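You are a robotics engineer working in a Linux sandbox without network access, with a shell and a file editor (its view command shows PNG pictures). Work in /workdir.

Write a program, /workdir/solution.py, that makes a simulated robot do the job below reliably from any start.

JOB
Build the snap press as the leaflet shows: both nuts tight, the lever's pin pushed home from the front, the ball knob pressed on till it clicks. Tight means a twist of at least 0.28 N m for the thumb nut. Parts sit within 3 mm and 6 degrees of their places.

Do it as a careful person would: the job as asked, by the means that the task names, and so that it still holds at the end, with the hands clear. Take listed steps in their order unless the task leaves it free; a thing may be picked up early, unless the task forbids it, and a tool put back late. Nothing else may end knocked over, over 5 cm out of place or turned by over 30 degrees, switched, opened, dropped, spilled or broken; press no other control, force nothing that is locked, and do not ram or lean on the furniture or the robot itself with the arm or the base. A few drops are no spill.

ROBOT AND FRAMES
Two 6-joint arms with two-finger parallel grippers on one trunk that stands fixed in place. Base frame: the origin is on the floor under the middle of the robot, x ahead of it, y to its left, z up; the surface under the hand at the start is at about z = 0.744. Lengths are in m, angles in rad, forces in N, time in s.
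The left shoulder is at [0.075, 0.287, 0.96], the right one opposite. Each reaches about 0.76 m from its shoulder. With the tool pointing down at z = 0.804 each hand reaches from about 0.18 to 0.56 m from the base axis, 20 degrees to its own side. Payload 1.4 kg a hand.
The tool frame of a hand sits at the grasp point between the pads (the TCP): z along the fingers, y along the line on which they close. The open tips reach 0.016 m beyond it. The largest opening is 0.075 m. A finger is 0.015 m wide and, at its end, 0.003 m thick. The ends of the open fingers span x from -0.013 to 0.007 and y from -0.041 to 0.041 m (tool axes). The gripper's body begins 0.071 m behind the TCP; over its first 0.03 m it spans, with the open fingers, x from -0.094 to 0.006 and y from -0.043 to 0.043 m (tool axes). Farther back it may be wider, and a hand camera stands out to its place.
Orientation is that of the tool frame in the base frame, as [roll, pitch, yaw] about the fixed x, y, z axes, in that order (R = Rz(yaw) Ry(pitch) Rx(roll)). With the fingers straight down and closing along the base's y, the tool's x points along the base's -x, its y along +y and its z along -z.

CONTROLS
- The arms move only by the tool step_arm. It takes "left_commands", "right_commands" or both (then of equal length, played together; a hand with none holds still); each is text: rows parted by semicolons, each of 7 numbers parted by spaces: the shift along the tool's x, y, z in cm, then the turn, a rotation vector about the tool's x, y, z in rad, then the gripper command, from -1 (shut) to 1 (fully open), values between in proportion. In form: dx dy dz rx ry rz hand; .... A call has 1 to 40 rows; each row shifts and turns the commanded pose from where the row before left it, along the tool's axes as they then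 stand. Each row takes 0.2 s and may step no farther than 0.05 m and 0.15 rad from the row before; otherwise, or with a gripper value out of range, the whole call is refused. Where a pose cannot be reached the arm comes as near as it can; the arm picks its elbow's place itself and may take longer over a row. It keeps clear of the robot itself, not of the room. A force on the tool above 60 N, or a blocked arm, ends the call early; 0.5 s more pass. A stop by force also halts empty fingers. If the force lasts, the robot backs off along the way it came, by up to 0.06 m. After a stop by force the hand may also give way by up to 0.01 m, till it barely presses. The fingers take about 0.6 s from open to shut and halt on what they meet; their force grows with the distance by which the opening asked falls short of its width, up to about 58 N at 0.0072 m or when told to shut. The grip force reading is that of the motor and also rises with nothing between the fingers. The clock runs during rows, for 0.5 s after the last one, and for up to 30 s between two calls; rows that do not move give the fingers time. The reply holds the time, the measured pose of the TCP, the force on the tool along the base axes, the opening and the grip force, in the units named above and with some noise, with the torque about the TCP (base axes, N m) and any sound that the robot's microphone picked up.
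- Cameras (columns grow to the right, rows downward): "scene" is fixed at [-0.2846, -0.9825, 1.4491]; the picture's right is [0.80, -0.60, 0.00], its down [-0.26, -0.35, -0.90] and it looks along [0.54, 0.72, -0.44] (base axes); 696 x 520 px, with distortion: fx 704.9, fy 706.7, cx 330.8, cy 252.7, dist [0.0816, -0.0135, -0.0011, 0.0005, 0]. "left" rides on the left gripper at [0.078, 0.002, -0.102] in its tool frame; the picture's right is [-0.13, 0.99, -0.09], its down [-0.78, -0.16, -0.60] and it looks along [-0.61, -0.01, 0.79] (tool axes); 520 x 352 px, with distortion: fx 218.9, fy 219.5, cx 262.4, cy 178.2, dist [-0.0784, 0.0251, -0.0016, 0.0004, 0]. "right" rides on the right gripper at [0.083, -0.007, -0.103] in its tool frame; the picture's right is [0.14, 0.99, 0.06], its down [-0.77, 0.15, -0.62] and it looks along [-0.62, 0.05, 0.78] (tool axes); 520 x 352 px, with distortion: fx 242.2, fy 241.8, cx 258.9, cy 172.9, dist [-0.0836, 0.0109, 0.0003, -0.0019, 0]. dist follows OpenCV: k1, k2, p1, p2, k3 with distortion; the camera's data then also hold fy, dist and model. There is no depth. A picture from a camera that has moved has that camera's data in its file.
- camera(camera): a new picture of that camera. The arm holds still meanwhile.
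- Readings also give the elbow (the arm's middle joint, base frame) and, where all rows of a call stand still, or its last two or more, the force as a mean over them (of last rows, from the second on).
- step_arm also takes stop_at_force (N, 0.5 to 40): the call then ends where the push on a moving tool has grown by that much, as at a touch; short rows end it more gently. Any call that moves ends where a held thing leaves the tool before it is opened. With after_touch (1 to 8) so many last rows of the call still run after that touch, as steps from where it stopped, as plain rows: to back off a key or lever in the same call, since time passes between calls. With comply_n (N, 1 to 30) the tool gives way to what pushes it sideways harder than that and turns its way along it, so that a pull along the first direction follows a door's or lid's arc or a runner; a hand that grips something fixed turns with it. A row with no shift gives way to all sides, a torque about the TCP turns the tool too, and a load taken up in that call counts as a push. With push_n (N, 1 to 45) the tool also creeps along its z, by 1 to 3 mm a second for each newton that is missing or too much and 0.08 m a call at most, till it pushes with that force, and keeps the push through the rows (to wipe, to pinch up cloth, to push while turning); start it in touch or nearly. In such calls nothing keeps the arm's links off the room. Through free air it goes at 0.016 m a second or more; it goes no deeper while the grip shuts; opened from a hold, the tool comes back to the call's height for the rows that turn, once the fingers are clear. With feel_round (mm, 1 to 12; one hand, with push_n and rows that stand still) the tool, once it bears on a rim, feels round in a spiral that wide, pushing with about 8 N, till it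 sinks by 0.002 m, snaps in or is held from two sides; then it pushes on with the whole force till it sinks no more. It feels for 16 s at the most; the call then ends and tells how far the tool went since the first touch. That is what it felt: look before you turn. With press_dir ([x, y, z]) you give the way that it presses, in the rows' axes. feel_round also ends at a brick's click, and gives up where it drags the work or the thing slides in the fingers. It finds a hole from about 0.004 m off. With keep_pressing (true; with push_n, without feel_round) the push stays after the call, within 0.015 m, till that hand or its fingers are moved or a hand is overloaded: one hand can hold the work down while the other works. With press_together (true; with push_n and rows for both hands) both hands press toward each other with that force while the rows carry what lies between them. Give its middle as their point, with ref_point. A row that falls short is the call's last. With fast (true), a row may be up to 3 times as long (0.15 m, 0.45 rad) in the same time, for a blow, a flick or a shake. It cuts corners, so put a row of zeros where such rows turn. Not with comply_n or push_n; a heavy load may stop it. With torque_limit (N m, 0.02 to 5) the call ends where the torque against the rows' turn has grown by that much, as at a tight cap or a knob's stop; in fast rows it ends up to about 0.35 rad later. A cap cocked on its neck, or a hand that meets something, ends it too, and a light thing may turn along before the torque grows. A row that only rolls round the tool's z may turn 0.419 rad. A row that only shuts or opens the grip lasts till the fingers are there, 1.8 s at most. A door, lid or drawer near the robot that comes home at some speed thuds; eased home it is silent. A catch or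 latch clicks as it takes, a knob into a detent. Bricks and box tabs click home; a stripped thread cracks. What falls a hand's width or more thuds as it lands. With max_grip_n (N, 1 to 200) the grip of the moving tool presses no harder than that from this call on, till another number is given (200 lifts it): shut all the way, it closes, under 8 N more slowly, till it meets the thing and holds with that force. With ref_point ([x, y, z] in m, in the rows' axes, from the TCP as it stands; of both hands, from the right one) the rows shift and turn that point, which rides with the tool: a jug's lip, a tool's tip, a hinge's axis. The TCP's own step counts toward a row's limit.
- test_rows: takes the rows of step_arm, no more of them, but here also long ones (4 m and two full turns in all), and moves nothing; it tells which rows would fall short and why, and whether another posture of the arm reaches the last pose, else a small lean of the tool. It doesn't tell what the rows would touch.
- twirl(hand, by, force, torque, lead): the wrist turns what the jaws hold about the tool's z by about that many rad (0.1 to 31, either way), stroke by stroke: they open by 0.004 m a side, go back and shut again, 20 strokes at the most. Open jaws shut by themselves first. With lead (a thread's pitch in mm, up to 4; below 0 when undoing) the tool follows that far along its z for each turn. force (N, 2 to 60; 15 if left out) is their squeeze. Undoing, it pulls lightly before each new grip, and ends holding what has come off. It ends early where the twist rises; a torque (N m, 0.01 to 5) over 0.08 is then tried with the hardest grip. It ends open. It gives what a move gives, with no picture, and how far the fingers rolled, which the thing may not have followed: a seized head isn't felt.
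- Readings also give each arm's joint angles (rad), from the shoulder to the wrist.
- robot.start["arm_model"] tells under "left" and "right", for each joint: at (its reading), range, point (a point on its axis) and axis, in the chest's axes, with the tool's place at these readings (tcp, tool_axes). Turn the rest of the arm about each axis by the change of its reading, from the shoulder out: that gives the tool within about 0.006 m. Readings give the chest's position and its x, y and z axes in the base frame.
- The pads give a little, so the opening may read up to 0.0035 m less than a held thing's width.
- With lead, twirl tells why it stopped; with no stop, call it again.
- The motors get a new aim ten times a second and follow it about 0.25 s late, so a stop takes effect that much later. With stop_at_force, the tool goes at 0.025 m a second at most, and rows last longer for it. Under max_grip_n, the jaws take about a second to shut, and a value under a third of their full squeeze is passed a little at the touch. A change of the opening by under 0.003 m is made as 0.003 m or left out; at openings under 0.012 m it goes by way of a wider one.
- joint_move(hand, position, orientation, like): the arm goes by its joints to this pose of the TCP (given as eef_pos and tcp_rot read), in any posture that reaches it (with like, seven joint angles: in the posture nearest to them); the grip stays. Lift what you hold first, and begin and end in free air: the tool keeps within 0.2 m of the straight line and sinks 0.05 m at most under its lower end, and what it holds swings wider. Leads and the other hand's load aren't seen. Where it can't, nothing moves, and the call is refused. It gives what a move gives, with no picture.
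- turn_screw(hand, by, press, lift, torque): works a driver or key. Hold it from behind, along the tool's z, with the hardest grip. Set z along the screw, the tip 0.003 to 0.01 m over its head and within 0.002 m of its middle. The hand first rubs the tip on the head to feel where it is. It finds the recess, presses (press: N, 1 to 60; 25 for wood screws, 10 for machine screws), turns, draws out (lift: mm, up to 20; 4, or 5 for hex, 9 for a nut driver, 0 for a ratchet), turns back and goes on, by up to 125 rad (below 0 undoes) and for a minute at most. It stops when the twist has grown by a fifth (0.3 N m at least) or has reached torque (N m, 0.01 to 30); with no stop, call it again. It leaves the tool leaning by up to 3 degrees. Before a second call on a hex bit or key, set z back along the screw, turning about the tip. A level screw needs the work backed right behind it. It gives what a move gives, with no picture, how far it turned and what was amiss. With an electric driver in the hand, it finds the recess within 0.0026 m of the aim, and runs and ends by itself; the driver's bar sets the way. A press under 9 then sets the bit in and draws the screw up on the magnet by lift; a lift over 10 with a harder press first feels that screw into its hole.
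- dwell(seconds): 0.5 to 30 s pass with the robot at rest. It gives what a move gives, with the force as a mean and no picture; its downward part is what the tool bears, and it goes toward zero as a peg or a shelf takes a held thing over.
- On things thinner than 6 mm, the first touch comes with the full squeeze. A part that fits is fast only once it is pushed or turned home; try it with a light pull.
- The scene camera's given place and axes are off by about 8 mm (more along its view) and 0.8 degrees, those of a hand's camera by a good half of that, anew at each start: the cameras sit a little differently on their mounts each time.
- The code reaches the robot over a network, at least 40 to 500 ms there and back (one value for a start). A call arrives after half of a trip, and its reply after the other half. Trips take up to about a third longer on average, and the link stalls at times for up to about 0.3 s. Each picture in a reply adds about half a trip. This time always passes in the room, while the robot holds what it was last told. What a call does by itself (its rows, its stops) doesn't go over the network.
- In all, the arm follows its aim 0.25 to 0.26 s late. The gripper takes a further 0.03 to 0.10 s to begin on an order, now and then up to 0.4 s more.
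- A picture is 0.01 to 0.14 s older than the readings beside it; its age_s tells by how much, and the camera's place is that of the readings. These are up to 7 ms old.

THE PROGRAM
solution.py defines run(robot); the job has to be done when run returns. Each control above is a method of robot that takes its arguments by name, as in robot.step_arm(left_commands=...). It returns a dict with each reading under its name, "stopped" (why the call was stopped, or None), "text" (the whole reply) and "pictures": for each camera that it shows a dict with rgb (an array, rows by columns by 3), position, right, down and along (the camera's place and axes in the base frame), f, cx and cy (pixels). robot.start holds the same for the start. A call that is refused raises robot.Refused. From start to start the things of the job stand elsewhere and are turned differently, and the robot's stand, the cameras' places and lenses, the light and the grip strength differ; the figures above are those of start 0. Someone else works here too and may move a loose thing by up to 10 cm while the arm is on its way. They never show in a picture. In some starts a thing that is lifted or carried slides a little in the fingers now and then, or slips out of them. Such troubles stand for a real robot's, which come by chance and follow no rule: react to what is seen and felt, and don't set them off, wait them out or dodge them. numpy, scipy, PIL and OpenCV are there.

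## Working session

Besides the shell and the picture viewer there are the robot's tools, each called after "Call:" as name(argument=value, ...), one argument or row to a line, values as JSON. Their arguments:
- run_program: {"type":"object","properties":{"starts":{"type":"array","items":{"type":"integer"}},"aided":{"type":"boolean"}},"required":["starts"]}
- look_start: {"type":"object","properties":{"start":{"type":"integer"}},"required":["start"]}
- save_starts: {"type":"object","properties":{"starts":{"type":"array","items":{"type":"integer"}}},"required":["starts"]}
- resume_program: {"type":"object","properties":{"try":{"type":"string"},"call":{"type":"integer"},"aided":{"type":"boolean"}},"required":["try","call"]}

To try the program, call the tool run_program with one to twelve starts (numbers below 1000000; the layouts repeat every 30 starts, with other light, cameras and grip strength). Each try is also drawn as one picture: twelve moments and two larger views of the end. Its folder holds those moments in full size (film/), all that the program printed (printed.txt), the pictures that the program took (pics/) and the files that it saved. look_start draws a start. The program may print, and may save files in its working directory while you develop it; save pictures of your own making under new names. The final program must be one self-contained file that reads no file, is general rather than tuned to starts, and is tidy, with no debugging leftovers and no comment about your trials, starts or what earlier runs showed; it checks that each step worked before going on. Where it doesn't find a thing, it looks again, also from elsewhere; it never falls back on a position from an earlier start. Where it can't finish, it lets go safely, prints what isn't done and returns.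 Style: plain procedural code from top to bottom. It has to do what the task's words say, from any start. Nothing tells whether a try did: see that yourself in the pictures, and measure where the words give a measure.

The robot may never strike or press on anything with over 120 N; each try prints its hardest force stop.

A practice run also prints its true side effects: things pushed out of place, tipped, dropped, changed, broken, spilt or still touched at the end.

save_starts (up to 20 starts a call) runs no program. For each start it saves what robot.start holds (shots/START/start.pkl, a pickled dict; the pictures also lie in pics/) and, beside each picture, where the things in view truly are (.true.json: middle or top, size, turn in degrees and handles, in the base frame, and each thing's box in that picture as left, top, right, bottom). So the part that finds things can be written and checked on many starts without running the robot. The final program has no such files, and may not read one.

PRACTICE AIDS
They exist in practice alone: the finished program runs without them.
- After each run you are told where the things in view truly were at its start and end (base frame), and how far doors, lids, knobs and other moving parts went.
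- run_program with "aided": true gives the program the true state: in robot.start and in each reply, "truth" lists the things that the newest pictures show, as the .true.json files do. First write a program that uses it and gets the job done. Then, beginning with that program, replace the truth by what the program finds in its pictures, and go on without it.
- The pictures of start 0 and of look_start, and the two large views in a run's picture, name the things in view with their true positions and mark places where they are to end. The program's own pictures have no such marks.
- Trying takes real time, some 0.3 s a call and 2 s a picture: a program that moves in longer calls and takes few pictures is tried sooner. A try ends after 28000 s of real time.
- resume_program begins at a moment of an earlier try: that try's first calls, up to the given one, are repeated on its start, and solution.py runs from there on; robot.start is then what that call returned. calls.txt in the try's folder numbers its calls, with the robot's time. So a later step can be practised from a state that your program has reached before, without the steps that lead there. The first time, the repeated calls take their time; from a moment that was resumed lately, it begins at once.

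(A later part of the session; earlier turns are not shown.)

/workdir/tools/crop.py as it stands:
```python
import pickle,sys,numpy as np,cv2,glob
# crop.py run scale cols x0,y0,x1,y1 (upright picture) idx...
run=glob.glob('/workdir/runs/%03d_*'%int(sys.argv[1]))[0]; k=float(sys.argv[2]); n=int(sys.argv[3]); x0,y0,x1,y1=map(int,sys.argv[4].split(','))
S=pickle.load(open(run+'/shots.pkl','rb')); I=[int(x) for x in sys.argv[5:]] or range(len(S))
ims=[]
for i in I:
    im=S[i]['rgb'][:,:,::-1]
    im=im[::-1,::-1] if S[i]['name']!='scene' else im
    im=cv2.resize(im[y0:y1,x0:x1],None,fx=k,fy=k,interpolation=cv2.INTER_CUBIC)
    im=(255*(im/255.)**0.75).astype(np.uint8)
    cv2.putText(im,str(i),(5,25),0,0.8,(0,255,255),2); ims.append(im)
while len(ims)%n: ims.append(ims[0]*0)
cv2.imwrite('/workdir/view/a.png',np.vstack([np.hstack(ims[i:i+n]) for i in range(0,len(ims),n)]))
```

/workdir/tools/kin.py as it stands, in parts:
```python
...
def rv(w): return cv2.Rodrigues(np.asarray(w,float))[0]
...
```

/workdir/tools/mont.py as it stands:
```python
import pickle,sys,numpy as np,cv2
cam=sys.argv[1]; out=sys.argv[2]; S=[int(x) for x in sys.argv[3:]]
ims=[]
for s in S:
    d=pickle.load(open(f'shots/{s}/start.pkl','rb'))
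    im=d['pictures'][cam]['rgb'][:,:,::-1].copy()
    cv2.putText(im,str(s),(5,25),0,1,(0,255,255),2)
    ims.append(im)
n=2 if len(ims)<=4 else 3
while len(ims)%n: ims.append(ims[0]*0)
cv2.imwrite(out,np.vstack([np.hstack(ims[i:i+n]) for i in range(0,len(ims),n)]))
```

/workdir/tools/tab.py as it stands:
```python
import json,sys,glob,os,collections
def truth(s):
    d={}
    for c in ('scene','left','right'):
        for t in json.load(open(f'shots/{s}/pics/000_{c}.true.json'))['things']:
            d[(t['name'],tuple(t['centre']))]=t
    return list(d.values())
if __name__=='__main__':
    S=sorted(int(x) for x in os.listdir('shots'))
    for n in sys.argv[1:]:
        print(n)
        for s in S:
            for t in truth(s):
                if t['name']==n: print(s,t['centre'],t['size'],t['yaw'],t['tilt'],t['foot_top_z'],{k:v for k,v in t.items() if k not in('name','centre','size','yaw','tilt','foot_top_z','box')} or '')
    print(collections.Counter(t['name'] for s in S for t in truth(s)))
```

View /workdir/view/a.png

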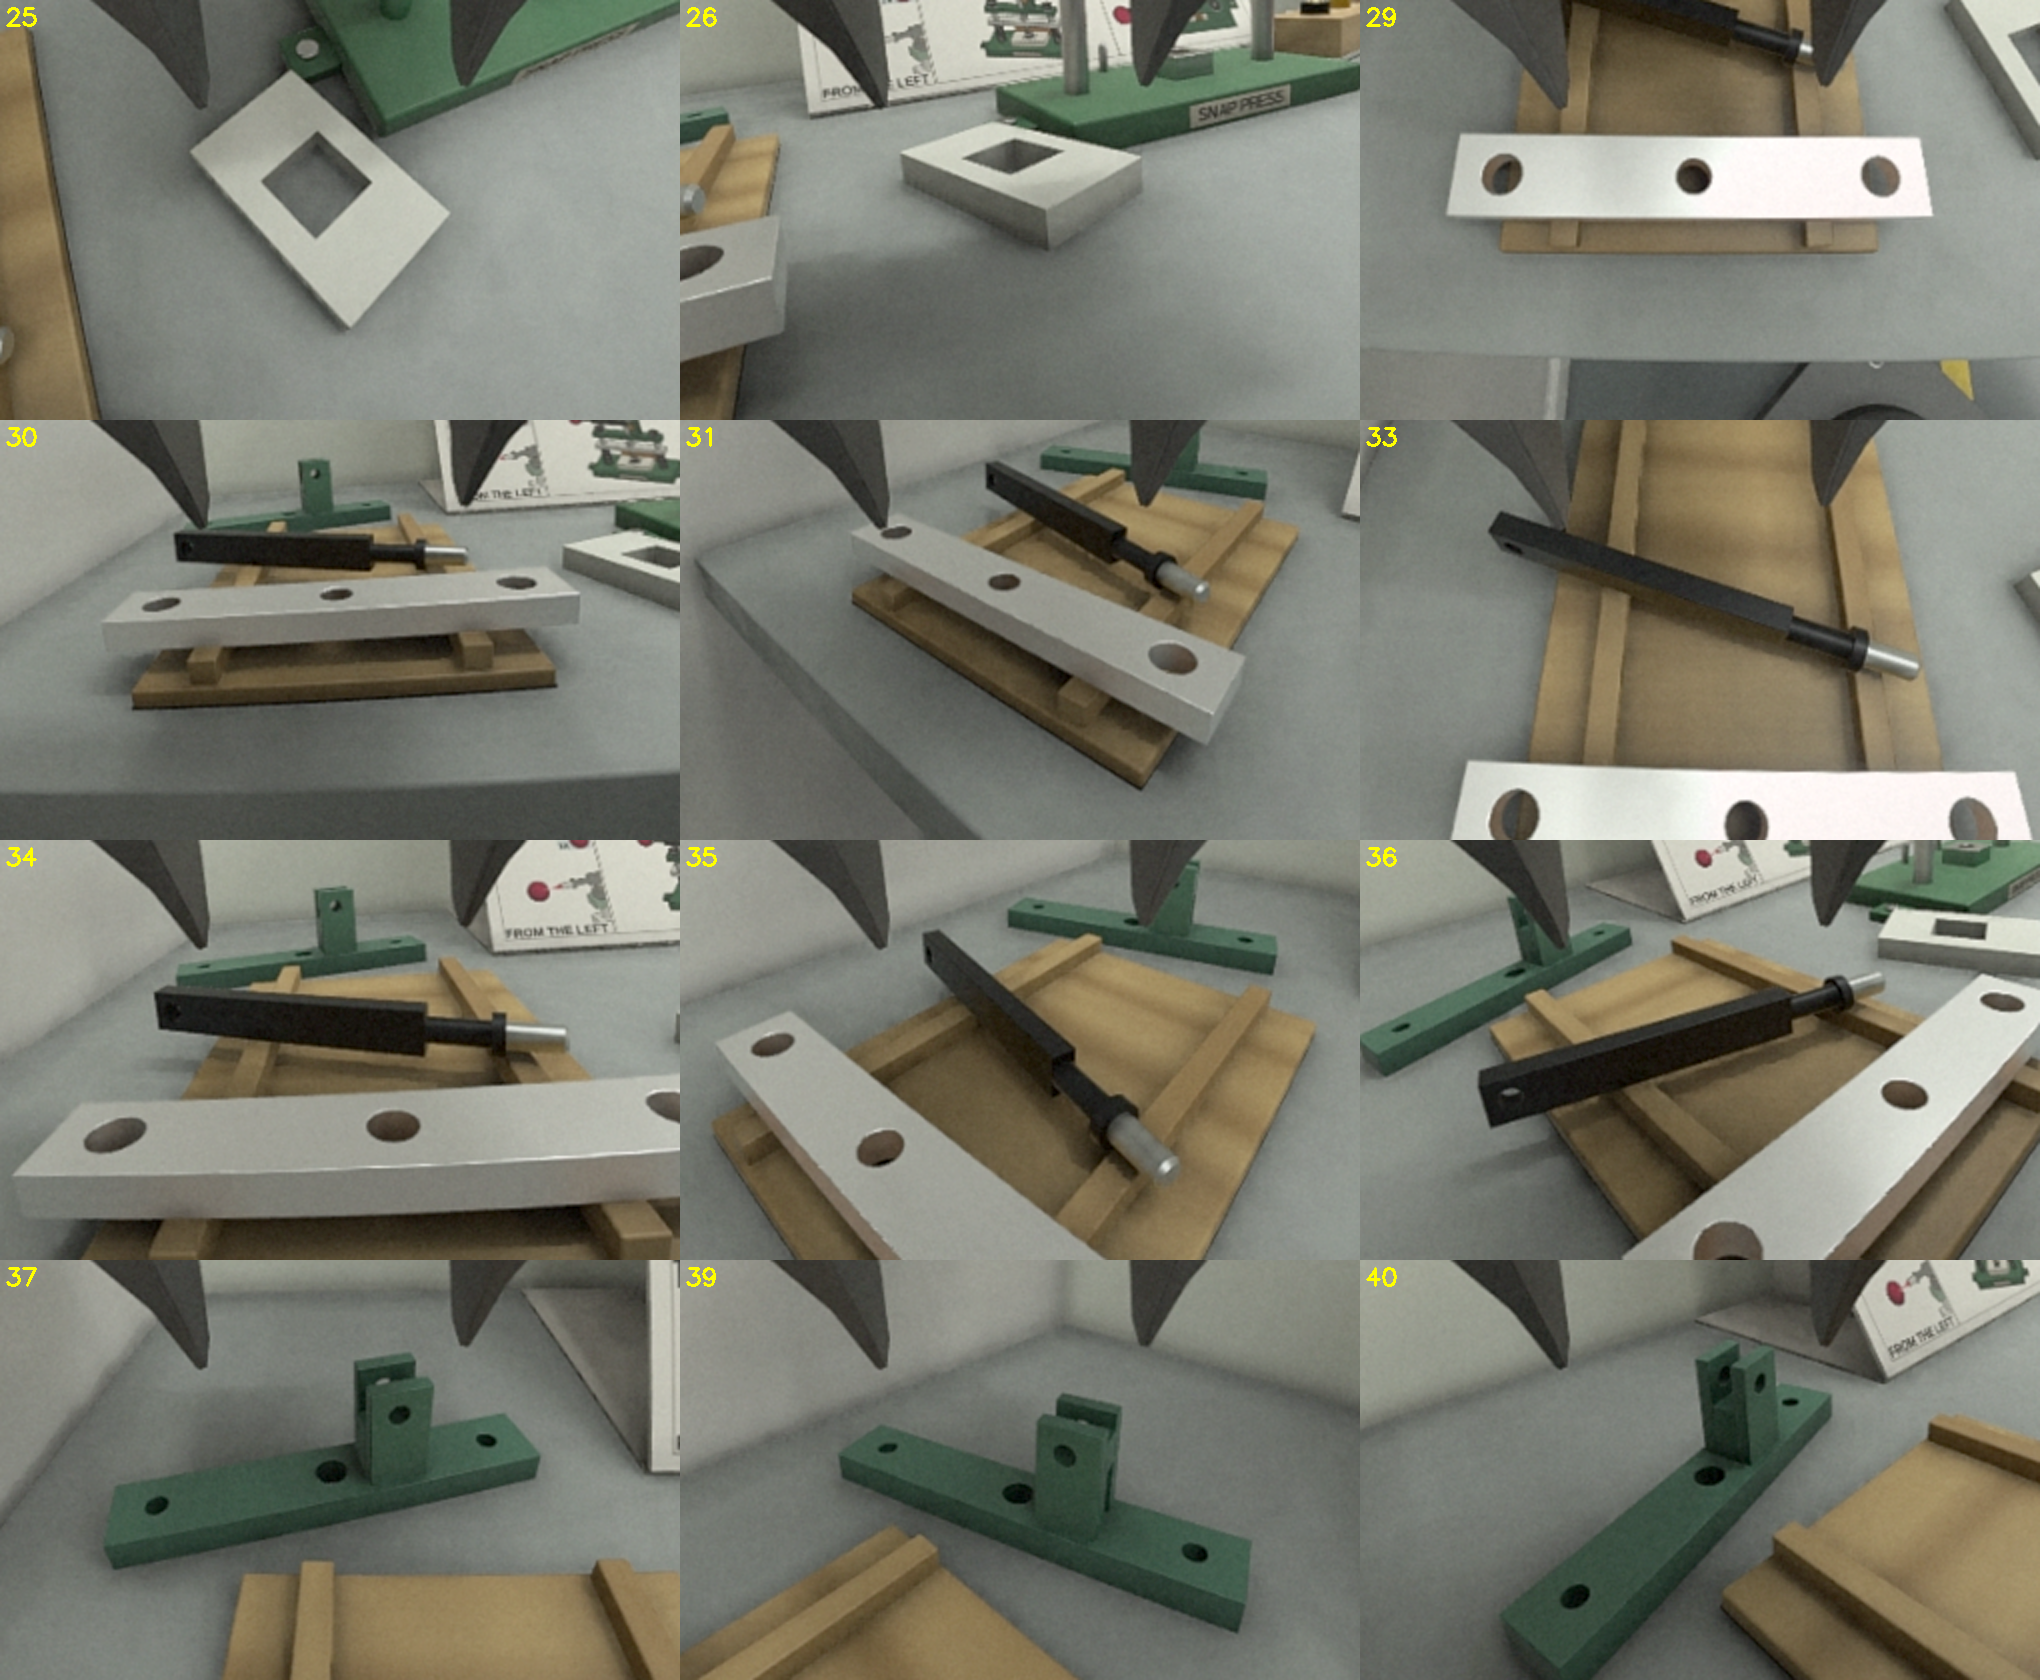

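```bash
cd /workdir
cat > tools/vis0.py <<'E'
import numpy as np, cv2
from kin import rv,lg
from scipy.ndimage import map_coordinates
def T(R=np.eye(3),p=(0,0,0)):
    M=np.eye(4); M[:3,:3]=R; M[:3,3]=p; return M
def inv(M): return T(M[:3,:3].T,-M[:3,:3].T@M[:3,3])
def app(M,X): return X@M[:3,:3].T+M[:3,3]
def cam_pose(p):
    R=np.c_[p['right'],p['down'],p['along']]; u,_,v=np.linalg.svd(R); return T(u@v,p['position'])
def project(p,X):
    z=np.maximum(X[...,2],1e-4); x=X[...,0]/z; y=X[...,1]/z; r=np.minimum(x*x+y*y,4.5)
    k1,k2,p1,p2,k3=p['dist']; g=1+r*(k1+r*(k2+r*k3))
    return np.stack([p['f']*(x*g+2*p1*x*y+p2*(r+2*x*x))+p['cx'],p['fy']*(y*g+p1*(r+2*y*y)+2*p2*x*y)+p['cy']],-1)
E
cat > tools/boxpose.py <<'E'
import pickle,sys,glob
from vis0 import *
from kin import *
from scipy.optimize import least_squares
def hull(t):
    c=np.array(t['centre']); h=np.array(t['size'])/2; n=t['name']
    if n in('die table','edge fence','guide bar','pin rack'):
        return c+np.array([[a,b,d] for a in(-1,1) for b in(-1,1) for d in(-1,1)])*h@rv([0,0,np.radians(t['yaw'])]).T
    if n in('thumb nut','return spring'):
        a=np.linspace(0,6.28,24); return c+np.array([[np.cos(x)*h[1],np.sin(x)*h[1],d*h[2]] for x in a for d in(-1,1)])
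    if n=='ball knob':
        v=np.random.RandomState(0).randn(500,3); v/=np.linalg.norm(v,axis=1)[:,None]; return c+[0,0,h[2]-h[1]]+v*h[1]
def boxpose(p):
    C=cam_pose(p); O=[(hull(t),np.array(t['box'],float)) for t in p['truth'] if 'box' in t and hull(t) is not None]
    tcp=np.array(p['state'][p['name']+'_eef_pos'])
    def pose(x): R=rv(x[3:]); return T(R@C[:3,:3],R@(C[:3,3]-tcp)+tcp+x[:3])
    def res(x):
        M=inv(pose(x)); o=[x[:3]/0.02,x[3:]/0.1]
        for X,b in O:
            u=project(p,app(M,X)); e=np.r_[u.min(0),u.max(0)]-b
            o.append(e*((b[0]>1)&(b[1]>1)&(b[2]<518)&(b[3]<350)))
        return np.concatenate(o)
    x=np.zeros(6)
    for sc in(8,3,1): r=least_squares(res,x,loss='cauchy',f_scale=sc); x=r.x
    return pose(x),x,np.sum((np.abs(r.fun[6:])<1.5)&(r.fun[6:]!=0))
if __name__=='__main__':
    S=pickle.load(open(glob.glob('runs/%03d_*'%int(sys.argv[1]))[0]+'/shots.pkl','rb'))
    for i,p in enumerate(S):
        M,x,n=boxpose(p); print(i,p['name'],np.round(x[:3]*1000,1),np.round(np.degrees(x[3:]),1),n,p['state'][p['name']+'_joint angles'])
E
python3 tools/boxpose.py 6
```

```text
0 right [0. 0. 0.] [0. 0. 0.] 0 [0.618, 1.042, 0.0, 0.452, 1.288, 1.576, 0.007]
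1 right [0. 0. 0.] [0. 0. 0.] 0 [0.71, 0.937, 0.0, 0.756, 1.117, 1.836, 0.634]
2 right [0. 0. 0.] [0. 0. 0.] 0 [0.827, 0.627, 0.0, 1.578, 0.354, 2.115, 0.654]
3 right [0. 0. 0.] [0. 0. 0.] 0 [0.628, 0.457, 0.0, 1.874, 0.021, 1.574, 0.005]
4 right [0. 0. 0.] [0. 0. 0.] 0 [0.52, 0.511, 0.0, 1.494, 0.553, 1.321, -0.379]
5 right [0. 0. 0.] [0. 0. 0.] 0 [0.85, 0.876, 0.0, 1.002, 0.953, 2.199, 1.079]
6 right [0. 0. 0.] [0. 0. 0.] 0 [0.709, 0.925, 0.0, 1.131, 0.656, 1.894, 0.599]
7 right [0. 0. 0.] [0. 0. 0.] 0 [0.773, 0.648, 0.0, 1.525, 0.264, 2.096, 0.525]
8 right [0. 0. 0.] [0. 0. 0.] 0 [0.443, 1.114, 0.0, 0.672, 1.532, 1.569, -0.002]
9 right [0. 0. 0.] [0. 0. 0.] 0 [0.431, 0.201, 0.0, 2.353, -0.089, 1.564, 0.0]
10 right [0. 0. 0.] [0. 0. 0.] 0 [0.305, 1.093, 0.0, 0.843, 1.386, 1.571, 0.003]
11 right [0. 0. 0.] [0. 0. 0.] 0 [0.302, 0.319, 0.0, 2.36, -0.22, 1.574, -0.002]
12 right [0. 0. 0.] [0. 0. 0.] 0 [0.318, 1.115, 0.0, 0.721, 1.133, 1.571, 0.0]
13 right [0. 0. 0.] [0. 0. 0.] 0 [0.319, 0.616, 0.0, 1.866, -0.014, 1.571, 0.003]
14 right [0. 0. 0.] [0. 0. 0.] 0 [0.204, 1.138, 0.0, 0.698, 1.134, 1.574, 0.0]
15 right [0. 0. 0.] [0. 0. 0.] 0 [0.201, 0.635, 0.0, 1.855, -0.023, 1.571, 0.0]
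16 right [0. 0. 0.] [0. 0. 0.] 0 [0.098, 0.944, 0.0, 0.84, 1.098, 1.574, 0.005]
17 right [0. 0. 0.] [0. 0. 0.] 0 [0.093, 0.475, 0.0, 1.868, 0.129, 1.569, 0.002]
18 right [0. 0. 0.] [0. 0. 0.] 0 [-0.225, 1.079, 0.0, 0.871, 1.023, 1.569, -0.002]
19 right [0. 0. 0.] [0. 0. 0.] 0 [-0.222, 0.649, 0.0, 1.911, -0.089, 1.576, 0.0]
20 right [0. 0. 0.] [0. 0. 0.] 0 [0.279, 0.759, 0.0, 1.524, 1.038, 1.571, 0.005]
21 right [0. 0. 0.] [0. 0. 0.] 0 [0.278, 0.154, 0.0, 2.697, -0.394, 1.571, 0.005]
22 left [0. 0. 0.] [0. 0. 0.] 0 [0.525, 0.764, 0.0, 0.941, 1.068, 1.562, -0.003]
23 left [0. 0. 0.] [0. 0. 0.] 0 [0.527, 0.384, 0.0, 2.009, -0.014, 1.564, -0.005]
24 left [0. 0. 0.] [0. 0. 0.] 0 [0.426, 0.38, 0.0, 1.686, 0.482, 1.319, -0.382]
25 left [0. 0. 0.] [0. 0. 0.] 0 [0.312, 1.122, 0.0, 0.775, 1.412, 1.56, 0.002]
26 left [0. 0. 0.] [0. 0. 0.] 0 [0.312, 0.288, 0.0, 2.435, -0.257, 1.58, 0.0]
27 left [0. 0. 0.] [0. 0. 0.] 0 [0.464, 0.393, 0.0, 2.077, 0.281, 1.963, 0.766]
28 left [0. 0. 0.] [0. 0. 0.] 0 [0.178, 0.419, 0.0, 2.042, 0.311, 1.194, -0.764]
29 left [0. 0. 0.] [0. 0. 0.] 0 [-0.115, 0.949, 0.0, 1.129, 1.408, 1.573, 0.003]
30 left [0. 0. 0.] [0. 0. 0.] 0 [-0.113, -0.072, 0.0, 2.726, -0.194, 1.578, 0.003]
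31 left [0. 0. 0.] [0. 0. 0.] 0 [0.075, 0.099, 0.0, 2.384, 0.298, 1.963, 0.812]
32 left [0. 0. 0.] [0. 0. 0.] 0 [-0.288, 0.112, 0.0, 2.374, 0.295, 1.189, -0.803]
33 left [0. 0. 0.] [0. 0. 0.] 0 [-0.141, 1.054, 0.0, 0.845, 1.419, 1.567, 0.003]
34 left [0. 0. 0.] [0. 0. 0.] 0 [-0.134, 0.19, 0.0, 2.438, -0.168, 1.573, -0.002]
35 left [0. 0. 0.] [0. 0. 0.] 0 [0.01, 0.332, 0.0, 2.066, 0.368, 1.953, 0.773]
36 left [0. 0. 0.] [0. 0. 0.] 0 [-0.278, 0.347, 0.0, 2.053, 0.372, 1.197, -0.764]
37 left [0. 0. 0.] [0. 0. 0.] 0 [-0.154, 1.021, 0.0, 0.852, 0.925, 1.567, -0.002]
38 left [0. 0. 0.] [0. 0. 0.] 0 [-0.15, 0.682, 0.0, 1.703, 0.087, 1.58, 0.003]
39 left [0. 0. 0.] [0. 0. 0.] 0 [-0.058, 0.876, 0.0, 1.134, 0.73, 1.934, 0.726]
40 left [0. 0. 0.] [0. 0. 0.] 0 [-0.251, 0.908, 0.0, 1.117, 0.735, 1.22, -0.721]
```

```bash
cd /workdir; python3 - <<'E'
import pickle
S=pickle.load(open('runs/006_start2/shots.pkl','rb'))
print(S[0]['truth'][:3], len(S[0]['truth']))
E
cat > tools/bp2.py <<'E'
from boxpose import *
import json
for s in list(range(12))+[30,60]:
    d=pickle.load(open(f'shots/{s}/start.pkl','rb')); o=str(s)
    for h in('left','right'):
        p=dict(d['pictures'][h],name=h,state=d,truth=json.load(open(f'shots/{s}/pics/000_{h}.true.json'))['things'])
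        M,x,n=boxpose(p); o+=f' | {np.round(x[:3]*1000)} {np.round(np.degrees(x[3:]),1)} {n}'
    print(o)
E
python3 tools/bp2.py
```

```text
[{'name': 'die table', 'centre': [0.451, 0.172, 0.752], 'size': [0.084, 0.052, 0.014], 'yaw': -159.0, 'tilt': 0, 'foot_top_z': [0.745, 0.759]}, {'name': 'edge fence', 'centre': [0.556, -0.412, 0.759], 'size': [0.084, 0.016, 0.027], 'yaw': -179.0, 'tilt': 0, 'foot_top_z': [0.745, 0.772]}, {'name': 'lower die', 'centre': [0.55, -0.139, 0.78], 'size': [0.022, 0.022, 0.024], 'yaw': -171.0, 'tilt': 0, 'foot_top_z': [0.768, 0.792]}] 16
0 | [-2. -2.  3.] [-2.3 -2.1  0.7] 29 | [ 5.  2. -6.] [-0.4 -1.1  0.6] 30
1 | [  5.   2. -16.] [ 1.2  1.4 -0.4] 22 | [ 2.  7. -2.] [ 2.8  1.3 -2. ] 20
2 | [-6. -8. -4.] [-3.3 -1.4 -1. ] 33 | [ 2. -0.  3.] [-0.  -0.8 -0.7] 29
3 | [-0.  9. -1.] [ 2.3  0.9 -1.3] 31 | [3. 2. 1.] [-1.   2.4  0.7] 31
4 | [ 2. 17. -7.] [ 3.   2.4 -1.3] 29 | [-2. -5.  9.] [0.  2.7 0.2] 28
5 | [-1. -2.  4.] [0.8 0.1 2.8] 28 | [ 1. -2.  3.] [-0.1 -2.2  0.9] 25
6 | [-6. -5.  1.] [ 1.4 -2.4  2.4] 26 | [-0. 14. -5.] [0.4 1.8 3.2] 24
7 | [1. 1. 1.] [-0.4 -1.6  2.6] 12 | [-1.  1. -5.] [-1.5 -3.8  0.5] 30
8 | [ 3. -3.  1.] [-1.7 -4.8 -0.8] 30 | [-1.  9.  7.] [0.4 0.7 1.1] 30
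9 | [-0.  2. -6.] [-0.1  0.2 -1.3] 28 | [ -6. -12.   8.] [ 1.1 -4.  -2.3] 23
10 | [-0. -0. -8.] [ 1.4 -1.2  5.6] 28 | [-2.  4.  9.] [-0.3  2.3 -2.6] 20
11 | [-11.  -7.   5.] [-3.  -0.2  2.6] 31 | [-2. -0.  3.] [ 1.2  0.7 -3.5] 20
30 | [ 0. -5. -3.] [-2.5 -1.8  1.3] 30 | [4. 1. 2.] [-0.4 -1.7  0.7] 31
60 | [-4. -8. -0.] [-2.1 -1.6  1.3] 30 | [-2.  3.  1.] [-0.4 -2.4  1.2] 31
```

```bash
cd /workdir; cat > tools/shape.py <<'E'
import numpy as np, cv2, pickle, glob, json, os
from vis0 import *
from kin import *
P0=dict(bx0=-50,bx1=50,by=93,bz=17.5,py=68,pr=6,pz=97,tr=3.6,tz=126,boss=12.5,bossz=30,bh=5.5,nx=36,ny=25,nr=2.5,nz=31,tabx=10,taby=112,tabz=7,
 tl=40.5,tw=25.2,th=13.5,thole=14, fl=40.5,fw=7.7,fh=26,fy=25,fr=3.3, gl=85,gw=14.5,gh=11.6,gy=68,gr=7,gm=5.7,
 hl=85,hw=14.5,hh=13.5,hy=68,hr=4.6,hm=5.7,c0=14,c1=36,ci=6.5,co=13,ct=56,cb=36,cy=25,cz=46,cr=4,
 lw=4.8,lh=7.7,l0=-8,l1=100,lr=4.8,l2=126,l3=130,lc=7.7,ls=4.3,l4=153,lhole=3.8,
 nutr=13,nuth=11.6,nutb=6,nuti=4.2,spr=9.6,sph=48.5,dier=10.6,dieh=11.6,pinr=8.5,pinh=11.6,ramr=4.8,ramc=9.6,ramch=6,ramt=56,ball=15.5,
 rl=81,rw=26.5,rh=34,pl=104,pw=25,ph=14,pegr=8,pegh=23)
if os.path.exists('/workdir/tools/shape.json'): P0.update(json.load(open('/workdir/tools/shape.json')))
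AX={'z':np.eye(3),'x':np.eye(3)[:,[1,2,0]],'y':np.eye(3)[:,[2,0,1]]}
def box(x0,x1,y0,y1,z0,z1,kind='box'):
    return kind,T(np.diag([x1-x0,y1-y0,z1-z0])/2000,np.array([x0+x1,y0+y1,z0+z1])/2000)
def cyl(r,a0,a1,at=(0,0,0),axis='z',kind='cyl'):
    A=AX[axis]; return kind,T(A*[r,r,(a1-a0)/2]/1000,(np.array(at)+A[:,2]*(a0+a1)/2)/1000)
def hole(*a,**k): return cyl(*a,kind='hole',**k)
def models(P):
    class N: pass
    p=N(); p.__dict__.update(P); M={}
    M['base']=[box(p.bx0,p.bx1,-p.by,p.by,0,p.bz),box(-p.boss,p.boss,-p.boss,p.boss,p.bz,p.bossz),hole(p.bh,p.bz,p.bossz),box(-p.tabx,p.tabx,-p.taby,p.taby,0,p.tabz)]+[q for s in(-1,1) for q in(cyl(p.pr,p.bz,p.pz,(0,s*p.py,0)),cyl(p.tr,p.pz-3,p.tz,(0,s*p.py,0)),cyl(p.nr,p.bz,p.nz,(p.nx,s*p.ny,0)))]
    M['die table']=[box(-p.tw,p.tw,-p.tl,p.tl,0,p.th),box(-p.thole,p.thole,-p.thole,p.thole,0,p.th,'slot')]
    M['edge fence']=[box(-p.fw,p.fw,-p.fl,p.fl,0,p.fh)]+[hole(p.fr,0,p.fh,(0,s*p.fy,0)) for s in(-1,1)]
    M['guide bar']=[box(-p.gw,p.gw,-p.gl,p.gl,0,p.gh),hole(p.gm,0,p.gh)]+[hole(p.gr,0,p.gh,(0,s*p.gy,0)) for s in(-1,1)]
    M['press head']=[box(-p.hw,p.hw,-p.hl,p.hl,0,p.hh),hole(p.hm,0,p.hh),box(p.ci,p.co,-p.c1,-p.c0,p.hh-2,p.ct),box(-p.co,-p.ci,-p.c1,-p.c0,p.hh-2,p.ct),box(-p.ci-1,p.ci+1,-p.c1,-p.c0,p.hh-2,p.cb),hole(p.cr,-p.co,p.co,(0,-p.cy,p.cz),'x')]+[hole(p.hr,0,p.hh,(0,s*p.hy,0)) for s in(-1,1)]
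    M['press lever']=[box(-p.lw,p.lw,p.l0,p.l1,-p.lh,p.lh),hole(p.lhole,-p.lw,p.lw,axis='x'),cyl(p.lr,p.l1,p.l2,axis='y'),cyl(p.lc,p.l2,p.l3,axis='y'),cyl(p.ls,p.l3,p.l4,axis='y')]
    M['thumb nut']=[cyl(p.nutr,0,p.nuth),hole(p.nutb,0,p.nuth),hole(p.nuti,0,p.nuth)]
    M['return spring']=[cyl(p.spr,0,p.sph)]
    M['lower die']=[cyl(p.dier,-p.dieh,0)]
    M['pivot pin']=[cyl(p.pinr,-p.pinh,0)]
    M['ram']=[cyl(p.ramr,-p.ramt+p.ramch,0),cyl(p.ramc,-p.ramt,-p.ramt+p.ramch)]
    M['ball knob']=[cyl(p.ball,-2*p.ball,0,kind='ball')]
    M['pin rack']=[box(-p.rw,p.rw,-p.rl,p.rl,0,p.rh)]
    M['peg board']=[box(-p.pw,p.pw,-p.pl,p.pl,0,p.ph)]
    return M
def from_truth(t,s):
    n=t['name']; c=np.array(t['centre']); R=rv([0,0,np.radians(t['yaw']+90)])
    if n in('lower die','pivot pin','ram','ball knob'): return T(np.eye(3),[c[0],c[1],t['foot_top_z'][1]])
    return T(R,[c[0],c[1],t['foot_top_z'][0]])
def unit_samples(kind,e,px):
    """e: eye in the unit frame; px: rough pixels per unit along each axis"""
    U=[];D=[]
    def line(a,b,n):
        n=int(np.clip(n,1,40)); t=(np.arange(n)+.5)/n; a=np.array(a,float); b=np.array(b,float)
        U.append(a+t[:,None]*(b-a)); D.append(np.tile(b-a,(n,1)))
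    if kind in('box','slot'):
        for k in range(3):
            i,j=(k+1)%3,(k+2)%3
            for si in(-1,1):
                for sj in(-1,1):
                    a=np.zeros(3); a[i]=si; a[j]=sj
                    if (kind=='box' and (e[i]*si>1 or e[j]*sj>1)) or (kind=='slot' and e[2]*a[2]>1):
                        line(a-np.eye(3)[k],a+np.eye(3)[k],px[k]*2/3)
    elif kind=='ball':
        d=np.linalg.norm(e); w=e/d; a=np.cross(w,[.3,.5,.81]); a/=np.linalg.norm(a); b=np.cross(w,a); n=int(np.clip(px[0]*2.5,10,48)); t=np.arange(n)[:,None]*2*np.pi/n
        U.append(w/d+np.sqrt(max(1-1/d**2,0))*(a*np.cos(t)+b*np.sin(t))); D.append(b*np.cos(t)-a*np.sin(t))
    else:
        n=int(np.clip(px[0]*2.5,8,40)); t=np.arange(n)*2*np.pi/n; c,s=np.cos(t),np.sin(t)
        for z in(-1,1):
            m=np.full(n,True) if e[2]*z>1 else (c*e[0]+s*e[1]>1)&(kind=='cyl')
            U.append(np.c_[c,s,0*c+z][m]); D.append(np.c_[-s,c,0*c][m])
        d=np.hypot(e[0],e[1])
        if kind=='cyl' and d>1:
            for sg in(-1,1):
                a=np.arctan2(e[1],e[0])+sg*np.arccos(1/d); line([np.cos(a),np.sin(a),-1],[np.cos(a),np.sin(a),1],px[2]*2/3)
    return (np.vstack(U),np.vstack(D)) if U else (np.zeros((0,3)),)*2
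def hidden(solids,eye,X,eps=0.0012):
    out=np.zeros(len(X),bool); end=1-eps/np.linalg.norm(X-eye,axis=1)
    for kind,M in solids:
        if kind in('hole','slot'): continue
        Mi=np.linalg.inv(M); e=app(Mi,eye); d=app(Mi,X)-e; d[np.abs(d)<1e-9]=1e-9
        h=1-0.0001/np.linalg.norm(M[:3,:3],axis=0)
        a=(-h-e)/d; b=(h-e)/d; t0=np.minimum(a,b).max(1); t1=np.maximum(a,b).min(1)
        if kind!='box':
            k=2 if kind=='cyl' else 3
            A=(d[:,:k]**2).sum(1); B=d[:,:k]@e[:k]; q=B*B-A*(e[:k]@e[:k]-h[0]**2); r=np.sqrt(np.maximum(q,0))
            t0=np.maximum(t0,(-B-r)/A); t1=np.where(q>0,np.minimum(t1,(-B+r)/A),-1)
        out|=(t0<t1)&(t1>0)&(t0<end)
    return out
def prep(p):
    if 'img' not in p:
        x=p['rgb'].astype(np.float32); y=x@np.float32([.3,.59,.11])
        p['img']=cv2.GaussianBlur(np.dstack([y,0.7*(x[...,0]-y),0.5*(x[...,2]-y)]),(0,0),0.5)
    return p['img']
def profile(p,u,n,rng):
    s=np.arange(-rng-1,rng+1.01,0.5); t=np.c_[-n[:,1],n[:,0]]; v=0
    for k in(-1,0,1):
        q=(u[:,None]+s[None,:,None]*n[:,None]+k*t[:,None]).astype(np.float32)
        v=v+cv2.remap(prep(p),q[...,0],q[...,1],cv2.INTER_CUBIC,borderMode=cv2.BORDER_REPLICATE)/3
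    return s[1:-1],np.linalg.norm(v[:,2:]-v[:,:-2],axis=2)
def match(p,u,n,rng):
    s,g=profile(p,u,n,rng); a,b,c=g[:,:-2],g[:,1:-1],g[:,2:]
    pk=(b>a)&(b>=c)&(b>3)
    sc=pk*(b/(b+10))*np.exp(-.5*(s[1:-1]/(rng*.6))**2); k=sc.argmax(1); i=np.arange(len(u))
    a,b,c=a[i,k],b[i,k],c[i,k]
    return s[1:-1][k]+0.25*(a-c)/np.minimum(a-2*b+c,-1e-6)*pk[i,k], pk[i,k]*b/(b+10)
def samples(p,C,objs,M,s):
    """objs: list of (name,pose). returns obj index, prim index, unit coords, pixel, normal"""
    eye=C[:3,3]; Ci=inv(C); S=np.diag([s,s,s,1]); out=[]; sol=[]
    for oi,(n,O) in enumerate(objs):
        for pi,(kind,Q) in enumerate(M[n]):
            W=O@S@Q; sol.append((kind,W)); z=app(Ci,W[:3,3])[2]
            if z<0.03 or z>0.45: continue
            U,D=unit_samples(kind,app(np.linalg.inv(W),eye),np.linalg.norm(W[:3,:3],axis=0)*p['f']/z)
            out.append(np.c_[np.full(len(U),oi),np.full(len(U),pi),U,app(W,U),D@W[:3,:3].T])
    A=np.vstack(out); X=A[:,5:8]; Xc=app(Ci,X); u=project(p,Xc); D=A[:,8:11]; D=D/np.linalg.norm(D,axis=1)[:,None]
    t=project(p,app(Ci,X+1e-4*D))-u; t/=np.linalg.norm(t,axis=1)[:,None]+1e-12
    ok=(Xc[:,2]>0.03)&(u[:,0]>4)&(u[:,0]<515)&(u[:,1]>4)&(u[:,1]<347)&(np.hypot(Xc[:,0],Xc[:,1])<2*Xc[:,2])
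    ok[ok]=~hidden(sol,eye,X[ok])
    if 'mask' in p: ok[ok]=~p['mask'][u[ok,1].astype(int),u[ok,0].astype(int)]
    return A[ok,0].astype(int),A[ok,1].astype(int),A[ok,2:5],u[ok],np.c_[t[:,1],-t[:,0]][ok],X[ok]
def overlay(p,u,k=2,col=(0,255,255)):
    im=cv2.resize(p['rgb'][:,:,::-1],None,fx=k,fy=k,interpolation=cv2.INTER_CUBIC)
    for a in u: cv2.circle(im,tuple(np.round(((a+.5)*k-.5)*8).astype(int)),6,col,-1,cv2.LINE_AA,3)
    return im[::-1,::-1]
def load(run):
    S=pickle.load(open(glob.glob('/workdir/runs/%03d_*'%run)[0]+'/shots.pkl','rb'))
    for h in('left','right'):
        I=[p['rgb'] for p in S if p['name']==h]
        if not I: continue
        m=np.percentile(np.array(I).max(3),80,axis=0)<105; m=cv2.morphologyEx(m.astype(np.uint8),cv2.MORPH_OPEN,np.ones((2,2)))
        m[:110]=0; m=cv2.dilate(m,np.ones((7,7)))>0
        for p in S:
            if p['name']==h: p['mask']=m
    return S
def tile(ims,n,path='/workdir/view/a.png'):
    ims=list(ims)
    while len(ims)%n: ims.append(ims[0]*0)
    cv2.imwrite(path,np.vstack([np.hstack(ims[i:i+n]) for i in range(0,len(ims),n)]))
E
cat > tools/t1.py <<'E'
from shape import *
S=load(6); M=models(P0); s=175.3/170
objs=[(t['name'],from_truth(t,s)) for t in S[0]['truth'] if t['name'] in M and t['name']!='press lever']
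def ray(p,u):
    K=np.array([[p['f'],0,p['cx']],[0,p['fy'],p['cy']],[0,0,1]]); x=cv2.undistortPoints(np.array([[u]],float),K,p['dist'])[0,0]; return np.r_[x,1]
def at(i,u,z):
    p=S[i]; C=cam_pose(p); d=C[:3,:3]@ray(p,(519-u[0],351-u[1])); return C[:3,3]+d*(z-C[2,3])/d[2]
for u,z in(((191,1248),.763),((425,1260),.763),((304,1235),.776),((84,1305),.763),((514,1333),.763),((274,1215),.763),((352,1220),.763),((470,1215),.763)):
    print(at(6,(u[0]/1.3,(u[1]-914)/1.3),z))
print(at(33,(90+(1497-1360)/2,130+(520-420)/2),.78),at(33,(90+(1917-1360)/2,130+(668-420)/2),.771))
E
python3 tools/t1.py
```

```text
[0.504  0.1064 0.763 ]
[ 0.5059 -0.0302  0.763 ]
[0.5056 0.0388 0.776 ]
[0.4597 0.1338 0.763 ]
[ 0.4611 -0.0577  0.763 ]
[0.5458 0.0668 0.763 ]
[0.5446 0.0115 0.763 ]
[ 0.5582 -0.0747  0.763 ]
[0.4819 0.4371 0.78  ] [0.4338 0.2702 0.771 ]
```

```bash
cd /workdir; cat > tools/t2.py <<'E'
from shape import *
import sys
S=load(6); P=dict(P0); M=models(P); s=175.3/170
objs=[(t['name'],from_truth(t,s)) for t in S[0]['truth'] if t['name'] in M and t['name']!='press lever']
d=np.array([0.4338-0.4819,0.2702-0.4371,0]); d/=np.linalg.norm(d)
objs.append(('press lever',T(np.c_[np.cross(d,[0,0,1]),d,[0,0,1]],np.array([.46,.355,.772])-d*.075)))
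objs.append(('base',T(np.eye(3),[.512,.037,.745])))
def pert(p,C,x):
    tcp=np.array(p['state'][p['name']+'_eef_pos']); R=rv(x[3:]); return T(R@C[:3,:3],R@(C[:3,3]-tcp)+tcp+x[:3])
def grad(p):
    I=cv2.GaussianBlur(prep(p),(0,0),0.7); gx=cv2.Sobel(I,-1,1,0)/8; gy=cv2.Sobel(I,-1,0,1)/8
    a=(gx*gx).sum(2); b=(gx*gy).sum(2); c=(gy*gy).sum(2); n=a+c+16
    return np.dstack([(a-c)/n,2*b/n])
rs=np.random.RandomState(0); Cs=[]
for i,p in enumerate(S):
    C=cam_pose(p); G=grad(p); G[p['mask']]=0
    oi,pi,U,u,n,X=samples(p,C,objs,M,s); k=rs.permutation(len(X))[:300]; X=X[k]; n=n[k]; o=np.c_[n[:,0]**2-n[:,1]**2,2*n[:,0]*n[:,1]]
    xs=rs.randn(1500,6)*[.005,.005,.005,.035,.035,.035]
    for sg in(5,4,3,2,1.5,1):
        Gs=cv2.GaussianBlur(G,(0,0),sg)
        uu=np.array([project(p,app(inv(pert(p,C,x)),X)) for x in xs],np.float32)
        sc=(cv2.remap(Gs,uu[...,0],uu[...,1],cv2.INTER_LINEAR)*o).sum(2).mean(1); b=xs[np.argsort(-sc)[:15]]
        xs=np.vstack([b,b[rs.randint(15,size=400)]+rs.randn(400,6)*np.array([.005,.005,.005,.02,.02,.02])*sg/10])
    Cs.append(pert(p,C,b[0])); print(i,np.round(b[0][:3]*1000),np.round(np.degrees(b[0][3:]),1),sc.max().round(2))
pickle.dump((Cs,objs),open('view/fit6.pkl','wb'))
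tile([overlay(S[i],samples(S[i],Cs[i],objs,M,s)[3]) for i in(1,3,6,24)],2)
E
time python3 tools/t2.py
```

```text
0 [ 3. -5.  2.] [ 0.8 -0.5 -0.6] 0.43
1 [ 2. -4. -0.] [ 0.4 -0.7 -0.5] 0.42
2 [ 2. -6.  1.] [ 0.4 -0.2  0.1] 0.42
3 [ 1. -2.  3.] [0.1 0.8 0.1] 0.49
4 [ 1. -4.  9.] [-0.8  1.3 -0.7] 0.48
5 [ 2. -5.  4.] [ 1.  -0.2 -0.6] 0.44
6 [-1. -1.  3.] [ 0.3 -0.5 -0.1] 0.44
7 [ 1. -4. -0.] [-0.  -1.  -0.5] 0.44
8 [3. 4. 3.] [-0.4 -1.  -0.8] 0.56
9 [-3.  0.  5.] [ 0.2 -0.3 -0.6] 0.52
10 [5. 3. 3.] [-0.   0.1 -0.8] 0.54
11 [-1.  1.  5.] [ 0.2 -0.2 -0.9] 0.52
12 [4. 1. 2.] [-0.2 -1.1 -2.3] 0.39
13 [-0. -3.  4.] [ 1.  -0.5 -1.9] 0.39
14 [1. 2. 4.] [ 0.4 -1.5 -1.3] 0.53
15 [-2.  0.  5.] [ 0.8 -0.9 -0.7] 0.5
16 [1. 1. 4.] [ 0.4 -0.9 -0.9] 0.57
17 [-1.  2.  5.] [ 0.4  0.2 -0.2] 0.54
18 [3. 2. 4.] [ 0.3  1.1 -1.1] 0.59
19 [-1.  1.  4.] [ 1.   0.2 -1.2] 0.5
20 [ 5.  2. -0.] [-0.3 -1.8 -1.5] 0.58
21 [-1.  0.  7.] [ 0.3  0.1 -0.5] 0.6
22 [-3. -5.  4.] [-1.7 -2.9 -1.3] 0.46
23 [ 3. -5.  6.] [-1.5 -2.8 -2.3] 0.38
24 [ 1. -7. 11.] [-0.9 -2.7 -1.9] 0.47
25 [ 2. -5. -4.] [-2.6 -0.7 -1.1] 0.43
26 [ 2. -3.  6.] [-1.6 -2.8 -1.8] 0.52
27 [-1. -2.  2.] [-2.3 -1.7 -1.7] 0.44
28 [ 3. -3.  6.] [-1.3 -3.5 -0.8] 0.42
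29 [ 0.  1. -7.] [-1.7 -3.3 -0.2] 0.53
30 [3. 2. 6.] [-0.4 -3.4 -2.1] 0.58
31 [-1.  1.  2.] [-1.7 -2.3 -1.5] 0.6
32 [5. 2. 4.] [-0.4 -4.4 -1.5] 0.61
33 [ 1.  2. -7.] [-1.6 -3.6 -0.6] 0.51
34 [1. 3. 7.] [-0.2 -3.3 -1.8] 0.57
35 [-0.  2.  1.] [-1.4 -2.5 -1.6] 0.51
36 [4. 2. 4.] [-0.2 -3.8 -1.7] 0.53
37 [-1.  1.  1.] [-0.4 -3.2 -1.5] 0.48
38 [-1. -0.  7.] [ 0.5 -2.  -0.1] 0.51
39 [-2.  4.  0.] [-1.1 -2.5 -1.5] 0.51
40 [3. 4. 3.] [-0.8 -3.2 -1.5] 0.34
real	0m9.635s
user	0m9.787s
sys	0m0.209s
```

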